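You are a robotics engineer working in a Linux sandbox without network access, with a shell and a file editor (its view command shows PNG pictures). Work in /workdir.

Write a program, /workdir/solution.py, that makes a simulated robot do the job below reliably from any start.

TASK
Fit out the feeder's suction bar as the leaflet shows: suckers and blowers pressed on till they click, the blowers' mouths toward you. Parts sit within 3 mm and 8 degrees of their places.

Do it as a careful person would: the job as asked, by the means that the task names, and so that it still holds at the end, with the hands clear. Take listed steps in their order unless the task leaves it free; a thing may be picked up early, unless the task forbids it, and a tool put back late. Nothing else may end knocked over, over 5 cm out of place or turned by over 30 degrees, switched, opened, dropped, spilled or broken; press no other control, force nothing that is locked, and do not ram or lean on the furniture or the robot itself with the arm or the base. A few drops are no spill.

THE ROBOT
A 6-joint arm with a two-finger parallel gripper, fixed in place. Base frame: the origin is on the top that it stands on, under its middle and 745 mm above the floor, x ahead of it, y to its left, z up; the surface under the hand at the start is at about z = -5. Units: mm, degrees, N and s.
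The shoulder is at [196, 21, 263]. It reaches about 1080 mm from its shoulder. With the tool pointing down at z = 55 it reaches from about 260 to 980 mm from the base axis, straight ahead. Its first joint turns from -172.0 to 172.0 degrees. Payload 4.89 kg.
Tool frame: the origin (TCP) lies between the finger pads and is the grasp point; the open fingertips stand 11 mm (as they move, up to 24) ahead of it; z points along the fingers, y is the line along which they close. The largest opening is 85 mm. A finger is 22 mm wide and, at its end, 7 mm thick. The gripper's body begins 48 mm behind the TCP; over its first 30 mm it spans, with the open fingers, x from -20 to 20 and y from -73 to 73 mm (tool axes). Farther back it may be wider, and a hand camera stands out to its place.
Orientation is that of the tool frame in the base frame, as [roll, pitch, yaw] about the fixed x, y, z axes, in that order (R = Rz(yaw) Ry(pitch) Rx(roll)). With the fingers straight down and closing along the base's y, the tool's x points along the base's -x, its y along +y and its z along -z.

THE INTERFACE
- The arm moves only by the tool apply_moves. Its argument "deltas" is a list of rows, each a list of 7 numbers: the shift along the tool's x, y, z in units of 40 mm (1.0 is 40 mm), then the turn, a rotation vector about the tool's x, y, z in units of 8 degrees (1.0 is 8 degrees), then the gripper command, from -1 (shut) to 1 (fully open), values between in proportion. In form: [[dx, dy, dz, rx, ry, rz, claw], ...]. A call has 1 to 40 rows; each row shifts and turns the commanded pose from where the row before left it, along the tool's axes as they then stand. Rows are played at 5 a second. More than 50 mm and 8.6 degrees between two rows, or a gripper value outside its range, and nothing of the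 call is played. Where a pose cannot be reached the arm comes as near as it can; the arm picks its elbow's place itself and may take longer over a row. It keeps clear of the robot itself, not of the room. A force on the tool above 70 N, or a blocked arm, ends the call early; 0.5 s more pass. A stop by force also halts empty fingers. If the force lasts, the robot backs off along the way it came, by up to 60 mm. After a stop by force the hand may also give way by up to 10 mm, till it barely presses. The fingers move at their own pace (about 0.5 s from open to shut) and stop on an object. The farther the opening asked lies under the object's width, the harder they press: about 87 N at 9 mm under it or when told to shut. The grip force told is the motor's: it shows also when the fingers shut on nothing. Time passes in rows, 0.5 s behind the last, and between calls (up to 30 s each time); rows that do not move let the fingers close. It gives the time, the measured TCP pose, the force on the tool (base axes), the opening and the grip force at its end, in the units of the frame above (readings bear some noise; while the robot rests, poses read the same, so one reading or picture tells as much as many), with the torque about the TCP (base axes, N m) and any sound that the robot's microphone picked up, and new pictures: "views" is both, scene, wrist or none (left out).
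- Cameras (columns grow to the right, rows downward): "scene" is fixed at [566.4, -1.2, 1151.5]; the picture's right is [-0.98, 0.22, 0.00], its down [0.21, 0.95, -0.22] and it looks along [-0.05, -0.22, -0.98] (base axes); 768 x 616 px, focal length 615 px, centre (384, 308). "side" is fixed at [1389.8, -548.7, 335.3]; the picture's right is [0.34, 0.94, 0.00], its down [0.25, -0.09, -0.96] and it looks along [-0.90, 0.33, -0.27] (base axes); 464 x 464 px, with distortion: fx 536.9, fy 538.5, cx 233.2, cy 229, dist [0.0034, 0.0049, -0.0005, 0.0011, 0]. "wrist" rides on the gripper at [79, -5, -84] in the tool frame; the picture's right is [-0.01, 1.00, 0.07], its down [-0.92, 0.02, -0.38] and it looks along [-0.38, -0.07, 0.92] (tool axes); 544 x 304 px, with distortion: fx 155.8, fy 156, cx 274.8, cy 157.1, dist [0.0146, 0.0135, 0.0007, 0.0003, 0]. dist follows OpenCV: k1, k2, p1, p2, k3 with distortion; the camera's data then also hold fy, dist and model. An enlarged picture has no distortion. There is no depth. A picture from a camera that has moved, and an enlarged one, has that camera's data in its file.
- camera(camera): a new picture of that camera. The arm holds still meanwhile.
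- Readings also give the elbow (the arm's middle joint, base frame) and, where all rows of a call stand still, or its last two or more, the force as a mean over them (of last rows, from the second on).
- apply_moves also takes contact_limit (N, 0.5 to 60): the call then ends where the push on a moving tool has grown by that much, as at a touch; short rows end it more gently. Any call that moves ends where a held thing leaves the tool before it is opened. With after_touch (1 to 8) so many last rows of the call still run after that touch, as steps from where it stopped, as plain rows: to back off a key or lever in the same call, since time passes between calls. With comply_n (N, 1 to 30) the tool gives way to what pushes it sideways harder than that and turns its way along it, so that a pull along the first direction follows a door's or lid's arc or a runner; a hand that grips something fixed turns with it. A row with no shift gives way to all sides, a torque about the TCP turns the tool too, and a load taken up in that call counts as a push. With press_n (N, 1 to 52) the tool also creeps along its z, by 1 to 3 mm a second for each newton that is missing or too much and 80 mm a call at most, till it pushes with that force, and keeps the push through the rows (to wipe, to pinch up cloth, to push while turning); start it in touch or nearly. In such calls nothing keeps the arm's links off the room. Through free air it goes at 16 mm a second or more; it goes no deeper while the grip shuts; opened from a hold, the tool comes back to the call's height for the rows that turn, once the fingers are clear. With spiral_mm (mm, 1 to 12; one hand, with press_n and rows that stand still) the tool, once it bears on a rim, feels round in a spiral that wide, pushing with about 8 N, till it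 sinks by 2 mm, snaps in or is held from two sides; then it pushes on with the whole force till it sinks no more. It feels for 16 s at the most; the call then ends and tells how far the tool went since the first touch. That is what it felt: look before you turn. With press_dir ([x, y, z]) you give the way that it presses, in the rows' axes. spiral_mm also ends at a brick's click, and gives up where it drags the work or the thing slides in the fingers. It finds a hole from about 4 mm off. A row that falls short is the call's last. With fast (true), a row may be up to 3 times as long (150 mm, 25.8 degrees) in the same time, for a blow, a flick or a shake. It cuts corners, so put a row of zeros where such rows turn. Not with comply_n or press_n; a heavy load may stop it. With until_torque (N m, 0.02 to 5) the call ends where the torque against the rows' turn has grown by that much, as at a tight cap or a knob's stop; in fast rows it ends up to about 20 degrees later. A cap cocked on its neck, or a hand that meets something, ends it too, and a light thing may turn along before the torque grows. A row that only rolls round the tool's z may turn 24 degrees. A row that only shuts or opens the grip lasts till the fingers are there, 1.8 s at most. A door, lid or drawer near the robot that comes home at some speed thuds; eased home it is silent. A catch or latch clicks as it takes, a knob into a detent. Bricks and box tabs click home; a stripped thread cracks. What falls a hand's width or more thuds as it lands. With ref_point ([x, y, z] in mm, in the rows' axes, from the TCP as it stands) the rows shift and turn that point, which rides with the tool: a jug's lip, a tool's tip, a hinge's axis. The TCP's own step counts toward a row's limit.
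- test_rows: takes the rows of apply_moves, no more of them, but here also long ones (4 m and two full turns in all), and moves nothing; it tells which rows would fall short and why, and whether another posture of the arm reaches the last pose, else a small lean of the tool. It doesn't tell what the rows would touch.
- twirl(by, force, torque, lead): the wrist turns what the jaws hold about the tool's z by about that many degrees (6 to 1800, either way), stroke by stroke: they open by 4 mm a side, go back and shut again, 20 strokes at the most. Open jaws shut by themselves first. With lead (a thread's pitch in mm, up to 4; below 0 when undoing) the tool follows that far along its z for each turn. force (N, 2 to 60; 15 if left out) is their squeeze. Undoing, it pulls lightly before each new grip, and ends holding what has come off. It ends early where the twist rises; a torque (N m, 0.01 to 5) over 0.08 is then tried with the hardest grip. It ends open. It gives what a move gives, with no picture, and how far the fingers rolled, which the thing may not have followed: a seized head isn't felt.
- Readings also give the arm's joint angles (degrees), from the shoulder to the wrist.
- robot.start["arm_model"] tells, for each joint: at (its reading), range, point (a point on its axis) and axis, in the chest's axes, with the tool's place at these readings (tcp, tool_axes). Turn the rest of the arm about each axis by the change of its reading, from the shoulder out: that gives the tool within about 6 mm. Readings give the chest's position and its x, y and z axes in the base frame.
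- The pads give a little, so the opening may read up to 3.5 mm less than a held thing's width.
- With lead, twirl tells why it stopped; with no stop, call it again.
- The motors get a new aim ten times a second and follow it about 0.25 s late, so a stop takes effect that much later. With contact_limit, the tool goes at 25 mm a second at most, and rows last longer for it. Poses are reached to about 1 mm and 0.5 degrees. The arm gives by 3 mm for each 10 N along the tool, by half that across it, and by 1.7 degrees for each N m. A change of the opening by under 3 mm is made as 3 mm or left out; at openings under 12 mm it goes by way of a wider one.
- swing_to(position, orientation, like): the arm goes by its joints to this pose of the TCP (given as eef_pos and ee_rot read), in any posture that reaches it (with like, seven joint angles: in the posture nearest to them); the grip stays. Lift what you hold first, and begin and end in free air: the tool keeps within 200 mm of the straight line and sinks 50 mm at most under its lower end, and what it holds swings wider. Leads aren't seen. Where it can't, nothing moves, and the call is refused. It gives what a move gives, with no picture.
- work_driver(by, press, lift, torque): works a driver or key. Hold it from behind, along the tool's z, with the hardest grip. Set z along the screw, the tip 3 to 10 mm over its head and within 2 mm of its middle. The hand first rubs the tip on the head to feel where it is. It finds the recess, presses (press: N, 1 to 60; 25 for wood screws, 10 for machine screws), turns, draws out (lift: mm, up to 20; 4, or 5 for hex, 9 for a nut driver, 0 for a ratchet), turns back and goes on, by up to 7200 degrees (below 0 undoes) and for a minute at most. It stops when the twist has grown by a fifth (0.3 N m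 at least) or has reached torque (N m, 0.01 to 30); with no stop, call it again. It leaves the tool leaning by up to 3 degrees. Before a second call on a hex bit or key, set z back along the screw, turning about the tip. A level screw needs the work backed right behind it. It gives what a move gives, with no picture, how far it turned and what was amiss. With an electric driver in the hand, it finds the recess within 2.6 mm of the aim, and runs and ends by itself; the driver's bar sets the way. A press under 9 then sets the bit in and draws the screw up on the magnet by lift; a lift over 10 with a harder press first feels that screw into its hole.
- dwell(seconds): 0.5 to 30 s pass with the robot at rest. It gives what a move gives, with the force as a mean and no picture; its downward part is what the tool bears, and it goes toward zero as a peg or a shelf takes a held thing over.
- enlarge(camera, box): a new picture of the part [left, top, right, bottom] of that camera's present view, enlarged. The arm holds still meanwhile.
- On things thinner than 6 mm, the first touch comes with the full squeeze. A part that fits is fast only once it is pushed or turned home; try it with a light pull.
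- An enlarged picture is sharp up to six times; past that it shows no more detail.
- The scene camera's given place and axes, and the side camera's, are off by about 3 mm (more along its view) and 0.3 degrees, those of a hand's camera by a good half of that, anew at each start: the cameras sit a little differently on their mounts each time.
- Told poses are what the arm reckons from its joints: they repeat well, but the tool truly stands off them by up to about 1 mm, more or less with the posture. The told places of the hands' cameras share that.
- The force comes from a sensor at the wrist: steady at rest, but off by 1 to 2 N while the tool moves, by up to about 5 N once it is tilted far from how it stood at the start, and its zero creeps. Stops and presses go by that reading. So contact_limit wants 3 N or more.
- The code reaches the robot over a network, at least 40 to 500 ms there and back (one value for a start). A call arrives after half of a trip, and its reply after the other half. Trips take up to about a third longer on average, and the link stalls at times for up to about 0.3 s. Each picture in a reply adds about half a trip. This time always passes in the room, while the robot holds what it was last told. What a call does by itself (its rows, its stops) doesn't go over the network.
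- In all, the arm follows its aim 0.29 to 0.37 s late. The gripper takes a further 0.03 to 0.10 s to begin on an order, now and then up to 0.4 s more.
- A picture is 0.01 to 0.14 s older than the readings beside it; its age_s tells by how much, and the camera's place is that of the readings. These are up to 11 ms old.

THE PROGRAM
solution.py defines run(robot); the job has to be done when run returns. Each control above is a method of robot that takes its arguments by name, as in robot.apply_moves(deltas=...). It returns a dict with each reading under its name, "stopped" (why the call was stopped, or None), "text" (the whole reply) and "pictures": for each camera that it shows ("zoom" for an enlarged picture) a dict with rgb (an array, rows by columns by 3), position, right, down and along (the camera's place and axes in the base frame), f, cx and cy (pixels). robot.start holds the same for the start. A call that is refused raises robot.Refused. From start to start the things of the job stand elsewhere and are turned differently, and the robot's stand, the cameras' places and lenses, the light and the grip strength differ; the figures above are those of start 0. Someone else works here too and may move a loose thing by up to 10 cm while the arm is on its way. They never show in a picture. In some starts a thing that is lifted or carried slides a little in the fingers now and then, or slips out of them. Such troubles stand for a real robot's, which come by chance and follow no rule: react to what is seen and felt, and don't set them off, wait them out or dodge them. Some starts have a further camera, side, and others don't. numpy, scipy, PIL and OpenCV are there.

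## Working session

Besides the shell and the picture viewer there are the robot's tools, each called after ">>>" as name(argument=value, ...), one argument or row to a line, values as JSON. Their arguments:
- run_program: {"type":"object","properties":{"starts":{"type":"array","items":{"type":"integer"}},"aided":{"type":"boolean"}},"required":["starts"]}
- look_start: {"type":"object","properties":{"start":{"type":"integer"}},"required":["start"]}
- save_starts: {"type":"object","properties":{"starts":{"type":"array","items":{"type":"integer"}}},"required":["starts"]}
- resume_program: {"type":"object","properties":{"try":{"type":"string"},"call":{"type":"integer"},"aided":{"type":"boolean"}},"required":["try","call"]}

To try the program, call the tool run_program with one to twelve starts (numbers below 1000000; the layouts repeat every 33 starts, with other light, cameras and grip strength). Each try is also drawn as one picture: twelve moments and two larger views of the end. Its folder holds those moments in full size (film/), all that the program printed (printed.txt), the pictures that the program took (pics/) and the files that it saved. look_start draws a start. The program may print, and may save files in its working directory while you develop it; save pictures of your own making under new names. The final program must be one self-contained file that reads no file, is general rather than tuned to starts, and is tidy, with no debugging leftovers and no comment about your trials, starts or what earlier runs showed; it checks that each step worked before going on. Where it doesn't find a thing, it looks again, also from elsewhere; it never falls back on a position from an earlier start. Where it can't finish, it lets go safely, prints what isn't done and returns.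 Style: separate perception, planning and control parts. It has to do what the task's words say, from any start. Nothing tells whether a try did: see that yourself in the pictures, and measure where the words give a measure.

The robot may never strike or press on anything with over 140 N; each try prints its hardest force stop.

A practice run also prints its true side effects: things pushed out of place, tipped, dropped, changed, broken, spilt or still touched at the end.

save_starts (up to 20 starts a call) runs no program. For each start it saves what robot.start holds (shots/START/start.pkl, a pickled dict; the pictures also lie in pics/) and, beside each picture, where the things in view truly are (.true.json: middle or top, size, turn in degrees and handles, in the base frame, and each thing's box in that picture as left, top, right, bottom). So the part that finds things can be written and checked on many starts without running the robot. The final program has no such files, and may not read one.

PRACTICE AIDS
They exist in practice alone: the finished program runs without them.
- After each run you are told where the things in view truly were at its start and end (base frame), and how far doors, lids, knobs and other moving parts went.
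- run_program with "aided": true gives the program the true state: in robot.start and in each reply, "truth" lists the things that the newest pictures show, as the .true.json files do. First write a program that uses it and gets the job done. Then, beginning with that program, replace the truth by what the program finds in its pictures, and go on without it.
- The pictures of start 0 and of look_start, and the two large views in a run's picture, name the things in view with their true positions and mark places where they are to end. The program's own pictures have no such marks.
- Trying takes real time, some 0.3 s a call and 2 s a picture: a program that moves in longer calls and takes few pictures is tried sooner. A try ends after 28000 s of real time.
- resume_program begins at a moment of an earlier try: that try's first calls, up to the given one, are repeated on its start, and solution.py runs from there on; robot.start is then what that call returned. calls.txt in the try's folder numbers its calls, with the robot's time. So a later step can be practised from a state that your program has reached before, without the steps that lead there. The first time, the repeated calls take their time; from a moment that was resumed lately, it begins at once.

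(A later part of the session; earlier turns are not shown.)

```bash
cd /workdir; cat src/26_parts.py src/42_scout.py
```

```text
# By how much a part has more of its colour than the ground round it: too little, and enough.
COLOUR_CONTRASTS = {"steel": (0.11, 0.18), "brass": (0.07, 0.14), "black": (0.1, 0.5),
                    "blue": (0.35, 0.7), "red": (0.3, 0.6)}


def ramp(values, low, high):
    return np.clip((values - low) / (high - low), 0, 1)


def colour_evidence(view, bench_colour):
    """For each part colour, how much each pixel looks like it, judged against the bench's colour."""
    rgb = cv2.GaussianBlur(view.rgb.astype(np.float32), (0, 0), 0.6)
    red, green, blue = np.moveaxis(np.log((rgb + 8) / np.float32(bench_colour + 8)), 2, 0)
    evidence = {"red": ramp(red - green, 0.6, 1.0), "blue": ramp(blue - red, 0.4, 0.8)}
    glaring_yellow = ramp(rgb[..., :2].min(2), 235, 248) * ramp(rgb[..., 1] - rgb[..., 2], 35, 60)
    evidence["brass"] = (np.maximum(ramp(green - blue, 0.1, 0.45) * ramp(red - blue, 0.35, 0.7), glaring_yellow)
                         * (1 - cv2.dilate(evidence["red"], disc(3))))
    neutral = 1 - cv2.dilate(np.max(list(evidence.values()), 0), disc(2))
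    evidence["black"] = neutral * ramp(-(red + green + blue) / 3, 0.35, 0.65)
    evidence["steel"] = neutral * ramp(view.slope, 0.03, 0.15)
    return evidence


class Overview:
    """A whole picture laid flat on the bench, in which spots of the parts' colours are sought."""
    CELL, REACH = 2.0, 760.0

    def __init__(self, view, bar):
        self.view, self.bar = view, bar
        run = np.arange(-self.REACH, self.REACH, self.CELL)
        self.spots = np.dstack([*np.meshgrid(run, run), np.zeros((len(run), len(run)))])
        self.spots += (*bar.centre[:2], bar.bench_level + 14)
        self.pixels = view.project(self.spots)
        weight = np.float32(bare_bench(view, bar))
        local_colour = ((cv2.blur(view.rgb * weight[..., None], (61, 61)) + 0.01 * view.bench_colour)
                        / (cv2.blur(weight, (61, 61))[..., None] + 0.01))
        self.evidence = colour_evidence(view, local_colour)
        in_picture = np.all((self.pixels > 0) & (self.pixels < view.size - 1), -1)
        self.on_bench = in_picture & (cv2.blur(sample(weight, self.pixels), (45, 45)) > 0.1)

    def sightings(self, kind, known, most=4):
        """Places that may hold a part of this kind besides the known ones, the likeliest first."""
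        shapes = [box.corners(2) for box in self.bar.boxes] + [part.points for part in known]
        unexplained = 1 - cv2.dilate(np.uint8(silhouette(self.view, shapes)), disc(2))
        evidence = sample(np.float32(self.evidence[kind.colour] * unexplained), self.pixels)
        radius = np.hypot(*np.mgrid[-25:26, -25:26]) * self.CELL
        middle, ring = radius < kind.spread, (radius > 1.4 * kind.spread + 8) & (radius < 1.4 * kind.spread + 18)
        response = cv2.filter2D(evidence, -1, middle / middle.sum() - 1.5 * ring / ring.sum()) * self.on_bench
        peaks = (response > 0.1) & (response == cv2.dilate(response, np.ones((21, 21))))
        spots = self.spots[peaks][np.argsort(-response[peaks])]
        return spots[self.view.shows(spots)][:most] if len(spots) else spots


def likeliest_spots(leads, most=4):
    """The distinct spots of some (merit, spot), those that came up most often and most clearly first."""
    groups = []
    for merit, spot in leads:
        group = next((group for group in groups if np.linalg.norm(group[1] - spot) < 20), None)
        if group:
            group[0] += merit + 0.1
        else:
            groups.append([merit, spot])
    return [spot for _, spot in sorted(groups, key=lambda group: -group[0])[:most]]


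def shown_contour(part, view, others):
    contour = part.contour_from(view.eye)
    return contour[view.shows(apply(part.frame, contour[:, :3]), others)]


def has_colour(view, part, others):
    """Whether the picture's colours fit a part. Metal mirrors its surroundings, so less is asked of it."""
    points = apply(part.frame, shown_contour(part, view, others)[:, :3])
    if len(points) < 12:
        return False
    pixels = view.project(points + 0.2 * (part.middle - points))
    shares = {colour: sample(image, pixels).mean() for colour, image in view.colours.items()}
    foreign = max(shares[colour] for colour in ("red", "blue", "brass") if colour != part.kind.colour)
    return foreign < 0.3 and shares[part.kind.colour] >= {"steel": 0, "brass": 0.03}.get(part.kind.colour, 0.2)


def isolation(view, part, others):
    """From 1 if a part's colour ends at its outline, with bench all round, to 0 if it is a piece of something else."""
    covered = np.uint8(silhouette(view, [apply(part.frame, piece) for piece in convex_pieces(part.kind)]))
    outside, inside = (cv2.distanceTransform(mask, cv2.DIST_L2, 3) / view.pixels_per_mm(part.middle)
                       for mask in (1 - covered, covered))

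    def shown(mask, level):
        pixels = np.argwhere(mask)[::5]
        return tuple(pixels[view.shows(view.on_level(pixels[:, ::-1], level), others)].T)

    ring, body = shown((outside > 2) & (outside < 5), part.points[:, 2].min()), shown(inside > 0.8, part.middle[2])
    if min(len(ring[0]), len(body[0])) < 10:
        return 0.0
    colour = view.colours[part.kind.colour]
    contrast = ramp(colour[body].mean() - colour[ring].mean(), *COLOUR_CONTRASTS[part.kind.colour])
    is_close = np.linalg.norm(view.eye - part.middle) < 290     # from close by, the bench's tint varies with the spot
    ground = likeness(view.tint[ring], np.median(view.tint[ring], 0)) if is_close else view.bench_likeness[ring]
    return ramp(ground.mean(), 0.55, 0.95) * contrast


def fit_part(view, part, others, slides, turns, distort=np.eye(4)):
    """Fit a part to a view. It may slide and turn about its middle by some vectors, whose lengths
    tell how much is likely. Returns the part and the share of its contour that lies on edges."""
    freedom = np.array([[*way, 0, 0, 0] for way in slides] + [[0, 0, 0, *axis] for axis in turns], float)
    unscale = np.diag([1 / part.scale] * 3 + [1])

    def moved(values):
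        step = values @ freedom
        return part.turned(step[3:]).moved(step[:3])

    def contour_in(frame, _):
        return shown_contour(part.at(np.linalg.solve(distort, frame) @ unscale), view, others)

    values, support = fit_contours([view], contour_in, lambda values, _: distort @ moved(values).frame,
                                   np.ones(len(freedom)), (2.5, 1.5, 1.0, 0.6))
    part = moved(values)
    share_shown = len(shown_contour(part, view, others)) / len(part.contour_from(view.eye))
    return part, support * min(share_shown / 0.6, 1)


def best_guesses(view, guesses, others, shifts, count, distort=np.eye(4)):
    """The guesses at a part that agree best with a view, each moved by the best of some shifts."""
    trials = []
    for guess in guesses:
        contour = shown_contour(guess, view, others)
        if len(contour) >= 30:
            offset, score = best_shift(view, distort @ guess.frame, contour, shifts, 0.9)
            trials.append((score, guess.moved(offset)))
    return [guess for _, guess in sorted(trials, key=lambda trial: -trial[0])[:count]]


def best_fit(view, fits, others):
    """The best of some (part, merit). It has no merit unless the part's colour is there too."""
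    part, merit = max(fits, key=lambda fit: fit[1], default=(None, 0.0))
    note_fit(view, part, merit, others)  #DEV
    return part, merit if merit > 0 and has_colour(view, part, others) else 0.0


def find_resting(view, kind, spot, bar, others):
    """The part of this kind that rests on the bench near a spot, in whichever way, and how sure that is."""
    foot, fits = np.array([*spot[:2], bar.bench_level]), []
    others = [other for other in others + bar.boxes if other.distance(spot) < 70]
    teetering = [resting_pose(kind, turn(Y * kind.lying_tilt / 2))] * kind.soft
    for rest in resting_poses(kind) + teetering:
        is_round = abs(rest[2, 2]) > 0.99 and not kind.has_mouth
        guesses = [Part.resting(kind, rest, foot, yaw, bar.scale) for yaw in range(0, 360, 360 if is_round else 12)]
        guesses = [guess.moved((foot - guess.middle) * (1, 1, 0)) for guess in guesses]
        for guess in best_guesses(view, guesses, others, lattice((X, 14, 1.5), (Y, 14, 1.5)), 3):
            turns = (10 * Z,) + (6 * unit(np.cross(Z, guess.axis)),) * (kind.soft and not is_round)
            part, support = fit_part(view, guess, others, (3 * X, 3 * Y), turns)
            is_usual = abs(part.tilt - 90 * kind.has_mouth) < 1
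            fits.append((part, support * isolation(view, part, others) * (1 if is_usual else 0.9)))
    return best_fit(view, fits, others)


def find_held(view, expected, hand, opening):
    """The part between the pads. It is where it is expected, unless it shows to have slid down or tipped."""
    closing = hand[:3, 1]
    aside = unit(np.cross(expected.middle - view.eye, closing))
    squash = min((opening + 0.5) / expected.width, 1.0) if expected.kind.soft else 1.0
    distort = hand @ np.diag([1, squash, 1, 1]) @ inverse(hand)
    spin = (6 * expected.axis,) * expected.kind.has_mouth
    kept = fit_part(view, expected, [], (0.4 * aside, closing), spin, distort)
    guesses = [expected.turned(closing * angle) for angle in range(-40, 41, 8)]
    guesses = best_guesses(view, guesses, [], lattice((Z, 12, 1)), 3, distort)
    slid = max((fit_part(view, guess, [], (5 * Z, closing), (10 * closing, *spin), distort)
                for guess in [kept[0]] + guesses), key=lambda fit: fit[1])
    for _n, _f in (('kept', kept), ('slid', slid)): log('      held', _n, (_f[0].middle - expected.middle) @ hand[:3, :3], 'ang %.1f sup %.2f' % (angle_between(_f[0].axis, expected.axis), _f[1]), 'squash %.2f' % squash)  #DEV
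    stayed = abs((kept[0].middle - expected.middle) @ aside) < 1.0 and kept[1] > 0.75 * slid[1]
    return best_fit(view, [kept] if stayed else [kept, slid], [])


def find_seated(view, kind, seat, bar, others):
    """The part of this kind that is on a seat, home or not."""
    home = Part(kind, bar.home(kind, seat), bar.scale)
    guesses = [home.turned(Z * angle) for angle in range(0, 360, 8 if kind.has_mouth else 360)]
    guesses = best_guesses(view, guesses, [], np.arange(0, kind.travel)[:, None] * Z, 2)
    aside = unit(np.cross(Z, home.middle - view.eye))
    slides, turns = (1.5 * aside, 0.3 * np.cross(Z, aside), 4 * Z), (1.5 * X, 1.5 * Y) + (10 * Z,) * kind.has_mouth
    return best_fit(view, [fit_part(view, guess, others, slides, turns) for guess in guesses], others)


class Scout:
    """Takes the cameras to where they see, and enters what they find in the world."""
    SURE_FROM_AFAR, SURE_FROM_NEAR, SURE_IN_HAND = 0.36, 0.23, 0.2     # the least merits of fits
    MOST_OVERVIEWS = 12

    def __init__(self, arm, cameras):
        self.arm, self.cameras, self.world = arm, cameras, arm.world
        self.false_leads = []    # parts that a closer look did not bear out
        self.overviews = {"scene": [], "wrist": []}

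    def survey(self):
        """Find the bar, the parts and whatever else stands on the bench."""
        arm, world = self.arm, self.world
        arm.asked_opening = TRAVEL_OPENING
        arm.nudge(Z * max(LOOKOUT_LEVEL - arm.position[2], 0), 30)
        world.bar = self._find_bar()
        self._look_round([None] + lookouts(world, world.bar.pose, TRAVEL_OPENING))
        self.cameras.bench_tints = {camera: bench_tint(views, world.bar) for camera, views in self.overviews.items()}
        self._draw_map()
        self._measure_bar()
        self._align_scene_camera()
        self.take_stock(LEAFLET_ORDER)
        self._draw_map()
        dump(arm, views=[encv(v) for v in self.overviews['scene'] + self.overviews['wrist']])  #DEV

    def refine_map(self):
        """Look over the bench from further places, so that the map blocks less room that is really free."""
        taken = len(self.overviews["wrist"])
        if taken < self.MOST_OVERVIEWS:
            self._look_round(lookouts(self.world, self.world.bar.pose @ turn(Z * 12 * taken), TRAVEL_OPENING))
            self._draw_map()

    def _tour(self, poses):
        """Go to each of some poses that can be reached; None stands for the present one."""
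        for pose in poses:
            try:
                if pose is not None:
                    self.arm.travel(pose, TRAVEL_OPENING)
            except Setback:
                log('   tour: skipped a pose', pose[:3, 3], self.arm.position)  #DEV
                continue
            yield pose

    def _look_round(self, poses):
        for _ in self._tour(poses):
            for camera, views in self.overviews.items():
                views.append(self.cameras.look(camera))

    def _draw_map(self):
        world, views = self.world, self.overviews["scene"] + self.overviews["wrist"]
        world.height_map = HeightMap(views, world.bar, world.parts(), world.kinematics.root)

    def _find_bar(self):
        scene = self.cameras.look("scene")
        middle = scene.on_level(scene.centre, ROUGH_BENCH_LEVEL)
        for _ in self._tour([None] + lookouts(self.world, shift(middle) @ turn(Z * azimuth(middle)), TRAVEL_OPENING)):
            views = {camera: self.cameras.look(camera) for camera in ("scene", "wrist")}
            for camera, view in views.items():
                rough = spot_bar(view, middle)
                bar, support = outline_bar(self.cameras.zoom(camera, rough.centre, 200), rough)
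                log('bar', camera, bar.centre, 'scale %.3f support %.2f' % (bar.scale, support))  #DEV
                if support > 0.5:
                    return face_leaflet(views.values(), bar)
        raise Setback("the suction bar was not found")

    def _measure_bar(self):
        """Look at the bar from both sides and feel its height. That also calibrates the wrist camera."""
        world, bar = self.world, self.world.bar
        poses = [viewpoint(world, apply(bar.pose, (x, 0, 115)), azimuth(bar.pose[:3, 0]) + yaw, TRAVEL_OPENING)
                 for x, yaw in ((-80, 90), (80, 90), (80, -90), (-80, -90))]
        views = [self.cameras.zoom("wrist", bar.centre, 105) for _ in self._tour(p for p in poses if p is not None)]
        if len(views) < 2:
            raise Setback("the wrist camera cannot get near the bar")
        centre = np.median([outline_bar(view, bar)[0].centre for view in views], 0)
        world.bar, _, support = measure_bar(views, bar.moved(centre - bar.centre), level_is_known=False)
        log('bar seen', len(views), world.bar.centre, 'scale %.3f support %.2f' % (world.bar.scale, support))  #DEV
        if support < 0.4:
            raise Setback("the suction bar does not look as expected")
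        bar = world.bar.moved(Z * (self._feel_bar_level() - world.bar.centre[2]))
        world.bar, offset, _ = measure_bar(views, bar, level_is_known=True)
        self.cameras.offsets["wrist"] += offset
        log('bar felt', world.bar.centre, 'yaw %.1f scale %.3f support %.2f' % (azimuth(world.bar.pose[:3, 0]), world.bar.scale, _), offset)  #DEV

    def _feel_bar_level(self):
        arm = self.arm
        stroke = plan_press(self.world, self.world.bar.centre + Z * 12, 0, arm.pose)
        if stroke is None:
            raise Setback("the bar is out of reach")
        arm.travel(shift(Z * 35) @ stroke.poses[0], 0)
        touched = (arm.line(stroke.poses[0], 5, contact_limit=LIGHT_TOUCH)
                   and not arm.nudge(Z * -25, 1.5, contact_limit=LIGHT_TOUCH))
        level = fingertip_edge(arm.pose)[2]
        arm.nudge(Z * 60)
        if not touched:
            raise Setback("the bar was not felt where it was seen")
        return level

    def _align_scene_camera(self):
        """Shift the scene camera so that it sees the bar where the wrist camera does."""
        bar, views = self.world.bar, self.overviews["scene"]
        seen, support = max((outline_bar(copy(view), bar) for view in views), key=lambda fit: fit[1])
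        log('scene offset', bar.centre - seen.centre, 'support %.2f' % support)  #DEV
        if support > 0.4:
            self.cameras.offsets["scene"] += (bar.centre - seen.centre) @ views[0].axes
            for view in views:
                view.eye += bar.centre - seen.centre

    def take_stock(self, kinds):
        """Look for the missing parts of some kinds: from here, from several places high up, then from close by."""
        world, leads = self.world, []
        kinds = sorted(kinds, key=lambda kind: kind.colour == "steel")     # the least telling colour last
        for _ in self._tour([None] + lookouts(world, world.bar.pose, TRAVEL_OPENING)):
            for camera in ("scene", "wrist"):
                leads += self._scan(camera, kinds)
                if not any(map(world.missing, kinds)):
                    return
        for kind in kinds:
            for spot in likeliest_spots([(merit, spot) for merit, other, spot in leads if other is kind]):
                poses = close_viewpoints(world, spot, TRAVEL_OPENING, self.arm.pose) if world.is_vacant(spot) else ()
                for _ in self._tour(pose for pose in poses if world.missing(kind)):
                    self._follow_lead("wrist", kind, spot, self.SURE_FROM_NEAR)

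    def _scan(self, camera, kinds):
        """Follow the leads in one whole picture. Returns rows of merit, kind and spot."""
        world = self.world
        overview = Overview(self.cameras.look(camera), world.bar)
        return [(self._follow_lead(camera, kind, spot, self.SURE_FROM_AFAR), kind, spot)
                for kind in filter(world.missing, kinds)
                for spot in overview.sightings(kind, world.parts()) if world.missing(kind)]

    def _follow_lead(self, camera, kind, spot, least_merit):
        """Enter the part at a spot if it shows clearly enough. Returns how clearly it does."""
        world = self.world
        refuted = sum(other.kind is kind and other.distance(spot) < 15 for other in self.false_leads)
        part, merit = find_resting(self.cameras.zoom(camera, spot, 48), kind, spot, world.bar, world.parts())
        log('   lead', camera, kind.colour, spot[:2].round(), 'merit %.2f' % merit, err(part))  #DEV
        if merit > least_merit + 0.08 * refuted and world.is_vacant(part.middle):
            world.loose.append(part)
        return merit

    def forget(self, part):
        self.world.loose.remove(part)
        self.false_leads.append(part)

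    def _views_of(self, point, radius, from_here=True):
        """Close views of a point: first from where the hand is, then from two other sides."""
        others = close_viewpoints(self.world, point, TRAVEL_OPENING, self.arm.pose)
        for _ in self._tour(itertools.chain([None] * from_here, others)):
            yield self.cameras.zoom("wrist", point, radius)

    def look_again(self, part):
        """A loose part as the wrist camera shows it now. Its close neighbours are brought up to date too."""
        world = self.world
        for view in self._views_of(part.middle, 48):
            neighbours = [other for other in world.loose if other is not part and other.distance(part.middle) < 45]
            for old in neighbours + [part]:
                new, merit = find_resting(view, old.kind, old.middle, world.bar, world.parts(old))
                if merit > self.SURE_FROM_NEAR:
                    world.loose[world.loose.index(old)] = new
            if merit > self.SURE_FROM_NEAR:
                log('   hover', new.middle, 'moved', new.middle - part.middle, 'merit %.2f' % merit, err(new))  #DEV
                return new
        self.forget(part)
        raise Setback("it is not where it was seen")

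    def look_at_load(self, seat=None):
        """Measure how the load sits in the hand. Returns how far a seat appears from its known place."""
        arm, world = self.arm, self.world
        expected = arm.load.part.at(arm.pose @ arm.load.part.pose)
        view = self.cameras.zoom("wrist", expected.middle - Z * (20 if seat else 0), 55)
        part, merit = find_held(view, expected, arm.pose, arm.opening)
        log('   load', err(part))  #DEV
        if merit < self.SURE_IN_HAND:
            raise Setback("it does not show in the hand")
        arm.load = Load(part.at(inverse(arm.pose) @ part.pose), arm.load.width)
        return bar_offset(view, world.bar, seat, world.parts() + [part]) if seat else np.zeros(3)

    def inspect(self, kind, seat, from_here=True):
        """The part of some kind on a seat, or None."""
        world = self.world
        supposed = world.seated.setdefault((kind, seat), Part(kind, world.bar.home(kind, seat), world.bar.scale))
        for view in self._views_of(supposed.middle, 40, from_here):
            part, merit = find_seated(view, kind, seat, world.bar, world.parts(supposed))
            if merit > self.SURE_FROM_NEAR:
                world.seated[kind, seat] = part
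                return part
        del world.seated[kind, seat]
        return None
```

```bash
cd /workdir; cat src/30_world.py src/40_arm.py
```

```text
# ======================================================================================
# Planning
# ======================================================================================


class World:
    """What is known of the bench, and how much room it leaves the arm."""
    BENCH, BAR, PARTS, THINGS, ROBOT, WALL = range(6)
    AMPLE = np.array([14.0, 14.0, 14.0, 35.0, 20.0, 14.0])

    def __init__(self, kinematics, hand):
        self.kinematics, self.hand = kinematics, hand
        self.bar = None
        self.height_map = None
        self.loose = []      # parts on the bench
        self.seated = {}     # parts on the bar, by (kind, seat)

    def parts(self, but=None):
        return [part for part in (*self.loose, *self.seated.values()) if part is not but]

    def near(self, part, reach):
        """The other parts and the pieces of the bar that are within some reach of a part."""
        return [thing for thing in self.parts(part) + self.bar.boxes if thing.distance(part.middle) < reach]

    def free_seats(self, kind):
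        return [seat for seat in kind.seats if (kind, seat) not in self.seated]

    def missing(self, kind):
        return len(self.free_seats(kind)) > sum(part.kind is kind for part in self.loose)

    def is_vacant(self, point):
        return all(part.distance(point) > 2 for part in self.parts())

    def gaps(self, pose, opening, held=None, ignore=None):
        """The room to spare toward the bench, the bar, the parts, other things, the robot and the wall.

        Below zero, the pose is too tight. A held part is given in tool axes.
        """
        joints = self.kinematics.joints(pose)
        if joints is None:
            return np.full_like(self.AMPLE, -100.0)
        balls = self.hand.balls(opening)
        hand = np.c_[apply(pose, balls[:, :3]), balls[:, 3] + 0.8 + 0.04 * (FINGER_REACH - balls[:, 2])]
        if held is not None:
            hand = np.vstack([hand, np.c_[apply(pose, held.points), np.full(len(held.points), -1.0)]])
        links = self.kinematics.links(joints)
        upper, fore, elbow, *wrist = (link.balls() for link in links[1:])
        outer = np.vstack([hand, *wrist])
        gaps = self.AMPLE.copy()
        gaps[self.ROBOT] = min(gap(STAND + (links[0],), outer) - 8, gap(links[1:3], hand) - 8,
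                               gap(links[1:2], wrist[-1]) - 8, gap(STAND[2:3], np.vstack([upper[6:], fore])) - 8)
        if self.bar is None:
            gaps[self.WALL] = joints[1] + 5     # until the wall's place is known, the upper arm stays upright
        else:
            low = outer[outer[:, 2] - outer[:, 3] < self.bar.centre[2] + 75]
            gaps[self.BENCH] = np.min(outer[:, 2] - outer[:, 3]) - self.bar.bench_level
            arm = np.vstack([outer, elbow])
            gaps[self.WALL] = ROOM_BEHIND_BAR - np.max(apply(inverse(self.bar.pose), arm[:, :3])[:, 1] + arm[:, 3])
            if len(low):
                middle = low[:, :3].mean(0)
                span = np.max(np.linalg.norm(low[:, :3] - middle, axis=1) + low[:, 3]) + 14
                gaps[self.BAR] = gap([box for box in self.bar.boxes if box.distance(middle) < span], low)
                gaps[self.PARTS] = gap([part for part in self.parts(ignore)
                                        if np.linalg.norm(part.middle - middle) < span + 35], low)
        if self.height_map is not None:
            beyond_shoulder = np.linalg.norm(upper[:, :2] - self.kinematics.root[:2], axis=1) > 240
            arm = np.vstack([outer, fore, upper[beyond_shoulder]])
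            # The map overstates low things most, so low down some overlap with it is borne.
            arm[:, 3] -= np.interp(arm[:, 2] - self.bar.bench_level, (20, 150), (22, 8))
            gaps[self.THINGS] = gap([self.height_map], arm)
        return np.minimum(gaps, self.AMPLE)

    def tightness(self, poses, opening, held=None, ignore=None):
        """A cost for how little room there is at some poses; infinite if one of them is too tight."""
        least = self.AMPLE
        for pose in poses:
            least = np.minimum(least, self.gaps(pose, opening, held, ignore))
            if least.min() < 0:
                return np.inf
        return (1 - least / self.AMPLE) ** 3 @ (0, 15, 20, 90, 50, 20)

    def open_spots(self):
        """Some spots on the bench that are handy and have room around them, each with a cost."""
        spots = apply(self.bar.pose, lattice((X, 420, 35), (Y, 420, 35))) * (1, 1, 0) + Z * self.bar.bench_level
        things = self.bar.boxes + self.parts() + [self.height_map, STAND_PLATE]
        room = np.min([thing.distance(spots + Z * 5) for thing in things], 0)
        costs = (np.maximum(100 - room, 0) + 0.03 * np.linalg.norm(spots - self.bar.centre, axis=1)
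                 + 0.3 * np.linalg.norm([self.kinematics.within_reach(spot, 380, 720) - spot for spot in spots], axis=1))
        chosen = []
        for k in np.argsort(costs):
            if len(chosen) < 12 and room[k] > 45 and all(np.linalg.norm(spots[k] - spot) > 75 for _, spot in chosen):
                chosen.append((costs[k], spots[k]))
        return chosen


def gap(things, balls):
    """The least distance between some things and some balls."""
    return min((np.min(thing.distance(balls[:, :3]) - balls[:, 3]) for thing in things), default=np.inf)


def backed_off(pose, distances):
    return [pose @ shift(-Z * distance) for distance in distances]


def raised(pose, heights):
    return [shift(Z * height) @ pose for height in heights]


def effort(world, start, goal):
    """A cost for the way from a pose, if one is given, to a goal; infinite if that is out of reach."""
    there, here = (None if pose is None else world.kinematics.joints(pose) for pose in (goal, start))
    if there is None or here is None:
        return np.inf if there is None else 0.0
    return 0.02 * np.linalg.norm(goal[:3, 3] - start[:3, 3]) + 0.04 * abs(there[-1] - here[-1])


def cheapest(candidates, further_cost, enough=40):
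    """The cheapest of some (cost, choice), or (inf, None). A further cost, which takes time to work
    out, is added to the most promising ones until enough of them have proved feasible."""
    best = (np.inf, None)
    for cost, choice in sorted(candidates, key=lambda candidate: candidate[0]):
        if cost >= best[0] or enough == 0:
            break
        cost += further_cost(choice)
        enough -= cost < np.inf
        if cost < best[0]:
            best = (cost, choice)
    return best


LOOKOUT_LEVEL = 400.0


def viewpoint(world, position, yaw, opening):
    """A free pose near a position, with the fingers down and the camera's side about toward yaw."""
    candidates = [(abs(twist) + 0.3 * abs(aside) + 0.3 * (nearest - 330) + 0.3 * up,
                   hand_pose(world.kinematics.within_reach(position + np.cross(Z, unit(position)) * aside,
                                                           nearest, 760) + Z * up, yaw + twist))
                  for twist in (0, 20, -20) for aside in (0, 80, -80, 160, -160)
                  for nearest in (330, 400, 470) for up in (0, 40)]
    return cheapest(candidates, lambda pose: world.tightness([pose], opening))[1]


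def lookouts(world, frame, opening):
    """High poses round the origin of a frame, from which the wrist camera looks over the bench."""
    poses = [viewpoint(world, apply(frame, (x, y, 0)) * (1, 1, 0) + Z * LOOKOUT_LEVEL,
                       azimuth(frame[:3, 0]) + yaw, opening)
             for x, y, yaw in ((260, 0, 180), (0, 170, 90), (-260, 0, 0), (0, -170, -90))]
    return [pose for pose in poses if pose is not None]


def close_viewpoints(world, spot, opening, start):
    """Up to two poses from which the wrist camera has a slanting, open view of a spot, from different sides."""
    things = [thing for thing in world.parts() + world.bar.boxes if 8 < thing.distance(spot) < 120]
    around = spot + lattice((X, 10, 10), (Y, 10, 10))

    def further_cost(pose):
        eye = apply(pose, world.hand.eye)
        hidden = np.mean(np.any([thing.hides(eye, around) for thing in things], 0))
        return 150 * hidden + world.tightness(raised(pose, (0, 60, 140)), opening)

    candidates = [(abs(lean + 20) + 0.2 * distance, yaw, hand_pose(spot, yaw, lean) @ shift((20, 0, -distance)))
                  for yaw in range(0, 360, 30) for lean in (-20, 0, 20) for distance in (115, 160)]
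    for _ in range(2):
        pose = cheapest([(cost + effort(world, start, pose), pose) for cost, _, pose in candidates], further_cost)[1]
        if pose is not None:
            yield pose
            candidates = [c for c in candidates if abs(wrap(c[1] - azimuth(pose[:3, 1]) - 90)) > 70]


def joint_path(kinematics, stations, step):
    """Poses along straight runs in joint space, no farther apart than one row of a move may go."""
    poses = []
    for a, b in zip(stations, stations[1:]):
        fine = [kinematics.pose(joints) for joints in np.linspace(a, b, 13)]
        rows = [max(np.linalg.norm(q[:3, 3] - p[:3, 3]) / step, np.linalg.norm(rotation_between(p, q)) / 7.5,
                    np.abs(b - a).max() / 120) for p, q in zip(fine, fine[1:])]
        progress = np.r_[0, np.cumsum(rows)]
        shares = np.interp(np.linspace(0, progress[-1], int(np.ceil(progress[-1])) + 1), progress, np.linspace(0, 1, 13))
        poses += [kinematics.pose(a + (b - a) * share) for share in shares[1:]]
    return poses


def route(world, start, start_joints, goal, opening, held):
    """The lowest way from one pose to another with as much room as there is at its ends, or else
    the roomiest one. None if all are too tight."""
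    kinematics = world.kinematics

    def over(pose, level, drawn_in):
        position = np.array([*pose[:2, 3], max(pose[2, 3], level)])
        if drawn_in:
            return hand_pose(kinematics.within_reach(position, 440, 740), azimuth(pose[:3, 1]) + 90)
        return shift(position - pose[:3, 3]) @ pose

    def shortfall(gaps):
        return np.max(np.maximum(wanted - gaps, 0) + 4 * np.maximum(np.minimum(wanted, 6) - gaps - 2, 0))

    at_start = world.gaps(start, opening, held) if kinematics.joints(start) is not None else world.AMPLE
    wanted = np.minimum(at_start, world.gaps(goal, opening, held))
    needed = np.minimum(wanted, 2) - (2, 2, 2, 15, 8, 8)
    best = (np.inf, None)
    for level, out, back in itertools.product((0, 110, 150, 200, 280, LOOKOUT_LEVEL), (False, True), (False, True)):
        stations = [kinematics.joints(pose) for pose in (over(start, level, out), over(goal, level, back), goal)]
        if any(joints is None for joints in stations) or ((out or back) and level < 150):
            continue
        stations = [start_joints] + stations[int(np.abs(stations[0] - start_joints).max() < 1):]
        least = wanted
        for pose in joint_path(kinematics, stations, 16):
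            least = np.minimum(least, world.gaps(pose, opening, held))
            if np.any(least < needed) or shortfall(least) > best[0] - 2:
                break
        else:
            best = (shortfall(least), joint_path(kinematics, stations, 40 if held is None else 30))
            if best[0] < 3:
                break
    return best[1]


# ======================================================================================
# Control
# ======================================================================================

TRAVEL_OPENING = 30.0
SQUEEZE = 6.0            # the fingers are asked to shut this far under a part's width
LIGHT_TOUCH, FIRM_TOUCH, HELD_PRESS, HARDEST_PRESS = 5.0, 10.0, 19.0, 76.0
STIFFNESS = 6.0          # of the arm at its stiffest, in N/mm
BRIEF_GIVE = np.array([0.3, 0.3, 0.6])     # how far a move there and back has to go for each newton, by tool axis
HEIGHT_TOLERANCE, MOUTH_TOLERANCE = 1.6, 2.5


class Setback(Exception):
    """A step did not work out."""


class NoRoom(Setback):
    """No way was found to do a step in the room that the map leaves."""


class Arm:
    """Moves the hand and keeps the latest readings."""
    SHIFT_UNIT, TURN_UNIT, MOST_ROWS = 40.0, 8.0, 40

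    def __init__(self, robot):
        self.robot = robot
        self.asked_opening = FULL_OPENING
        self.load = None
        self.clicks = 0
        self._read(robot.start)
        picture = robot.start["pictures"]["wrist"]
        camera = shift(picture["position"])
        camera[:3, :3] = View(picture).axes
        self.world = World(Kinematics(robot.start), Hand(inverse(self.pose) @ camera))

    def _read(self, reply):
        self.pose = shift(reply["eef_pos"])
        self.pose[:3, :3] = Rotation.from_euler("xyz", reply["ee_rot"], degrees=True).as_matrix()
        self.position = self.pose[:3, 3]
        self.joints = np.array(reply["joint angles"], float)[Kinematics.MOVING]
        self.force = np.array(reply.get("mean force", reply["wrist_force"]), float)
        self.opening, self.grip_force, self.stopped = reply["opening"], reply["gripper_force"], reply["stopped"]
        sounds = [line for line in reply["text"].splitlines() if line.startswith("heard")]
        self.clicks += any(word in line for line in sounds for word in ("snap", "click"))
        NOW[0] = reply['t']  #DEV
        if sounds or (self.stopped and 'as much as' not in self.stopped): log('   !!', sounds, (self.stopped or '')[:90])  #DEV

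    def follow(self, poses, rest=0, **options):
        """Go through these poses, then rest for some rows. Returns whether nothing stopped the arm."""
        rows = [np.r_[apply(inverse(a), b[:3, 3]) / self.SHIFT_UNIT, rotation_between(a, b) / self.TURN_UNIT]
                for a, b in zip([self.pose] + poses, poses)] + [np.zeros(6)] * rest
        rows = np.c_[rows, np.full(len(rows), 2 * self.asked_opening / FULL_OPENING - 1)].tolist()
        for first in range(0, len(rows), self.MOST_ROWS):
            try:
                self._read(self.robot.apply_moves(deltas=rows[first:first + self.MOST_ROWS], **options))
            except self.robot.Refused as refusal:
                raise Setback(f"a move was refused: {refusal}") from refusal
            if self.stopped:
                return False
        return True

    def line(self, goal, step=20.0, **options):
        return self.follow(line_of_poses(self.pose, goal, step), **options)

    def nudge(self, way, step=20.0, **options):
        return self.line(shift(way) @ self.pose, step, **options)

    def withdraw(self):
        goal = self.pose @ shift(-Z * HOVER)
        if not self.line(goal, 12):
            self.line(goal, 5, contact_limit=FIRM_TOUCH)

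    def distance_to(self, pose):
        return np.linalg.norm(pose[:3, 3] - self.position)

    def settle(self, goal):
        """Take out what the joints' friction leaves between the hand, or its load's foot, and a nearby goal."""
        point = self.load.part.foot if self.load else np.zeros(3)
        for _ in range(6):
            miss = apply(goal, point) - apply(self.pose, point)
            if np.linalg.norm(miss) < 0.3 or not self.nudge(miss, contact_limit=LIGHT_TOUCH):
                return

    def push_down(self, zero, force, floor):
        """Push down step by step, yielding sideways, up to a click, a force or a level; then ease off.

        zero is what the force reads in free air.
        """
        clicks, push = self.clicks, np.zeros(3)
        for _ in range(15):
            if self.clicks > clicks or push[2] > force or self.position[2] < floor:
                break
            if not self.nudge(np.r_[push[:2] / STIFFNESS, -1.8], rest=2):
                break
            push = self.force - zero
        log('   pushed %.0f, %.1f over floor' % (push[2], self.position[2] - floor))  #DEV
        for _ in range(8):
            if self.force[2] - zero[2] < 3 or not self.nudge((self.force - zero) / STIFFNESS, 5, rest=2):
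                break

    def press_home(self, force, lowest):
        """Touch what lies on the way to a lowest pose, and press it briefly, a little harder each time,
        up to a click or a force. Returns whether the thing bore that force.

        Under a steady push the arm would spring after a part that clicks and strike its stop.
        A brief one is already easing off by then.
        """
        clicks = self.clicks
        for strength in np.arange(FIRM_TOUCH, force + 1, 3.0):
            if self.line(lowest, 1, contact_limit=LIGHT_TOUCH) or self.clicks > clicks:
                return False
            borne = not self.follow([self.pose @ shift(-self.pose[2, :3] * BRIEF_GIVE * strength), self.pose], rest=2)
            if borne or self.clicks > clicks:
                log('   jab %.0f' % strength)  #DEV
                return borne
        return True

    def travel(self, goal, opening=None):
        """Go to a pose by a way that is clear, an empty hand taking on some opening meanwhile."""
        if opening is not None:
            self.asked_opening = float(opening)
        held, span = (self.load.part, self.load.width) if self.load else (None, self.asked_opening)
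        poses = route(self.world, self.pose, self.joints, goal, span, held)
        if poses is None:
            dump(self, goal=goal, span=span)  #DEV
            raise NoRoom("there is no clear way for the arm")
        passed = [self.pose] + poses
        if not self.follow(poses):
            reason = self.stopped
            if self.load is None or self.feels(self.load):
                self.line(passed[max(np.argmin([self.distance_to(pose) for pose in passed]) - 2, 0)])
            raise Setback(reason)
        if self.distance_to(goal) > 5:
            raise Setback("the arm fell short of its goal")

    def rest(self):
        """Stand still for a moment; returns the mean force."""
        self.follow([], rest=3)
        return self.force

    def set_opening(self, opening):
        self.asked_opening = float(np.clip(opening, 0, FULL_OPENING))
        self.follow([], rest=3)

    def feels(self, load):
        """Whether the fingers press on something that can be this load. Rubber gives way to them."""
        return self.grip_force > 1.5 and (load.part.kind.soft or abs(self.opening - load.width) < 4)


class Cameras:
    """Takes pictures and applies the corrections found for the cameras' places."""

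    def __init__(self, robot, arm):
        self.robot, self.arm, self.world = robot, arm, arm.world
        self.offsets = {"scene": np.zeros(3), "wrist": np.zeros(3)}
        self.bench_tints = {}

    def _view(self, camera, picture):
        blockers = Hand.blockers(self.arm.pose, self.arm.opening)
        if camera == "scene":
            blockers += self.world.kinematics.links(self.arm.joints)
            blockers.append(Capsule(apply(self.arm.pose, -Z * 120), apply(self.arm.pose, self.world.hand.eye), 50))
        return View(picture, self.offsets[camera], blockers, self.bench_tints.get(camera))

    def _geometry(self, camera):
        """The camera as it stands now, without a new picture."""
        picture = dict(self.robot.start["pictures"][camera])
        if camera == "wrist":
            pose = self.arm.pose @ self.world.hand.camera_pose
            picture.update(zip(("right", "down", "along", "position"), pose[:3].T))
        return self._view(camera, picture)

    def look(self, camera):
        return self._view(camera, self.robot.camera(camera=camera)["pictures"][camera])

    def zoom(self, camera, point, radius):
        """An enlarged view that takes in a radius around a point, as far as the camera sees it."""
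        view = self._geometry(camera)
        half = view.size * np.clip(radius * view.pixels_per_mm(point) / view.size.min(), 0.5 / 7, 0.5)
        middle = np.clip(view.project(point) + 0.5, half, view.size - half)
        reply = self.robot.enlarge(camera=camera, box=np.r_[middle - half, middle + half].tolist())
        TRUTH[:] = reply.get('truth') or []  #DEV
        return self._view(camera, reply["pictures"]["zoom"])
```

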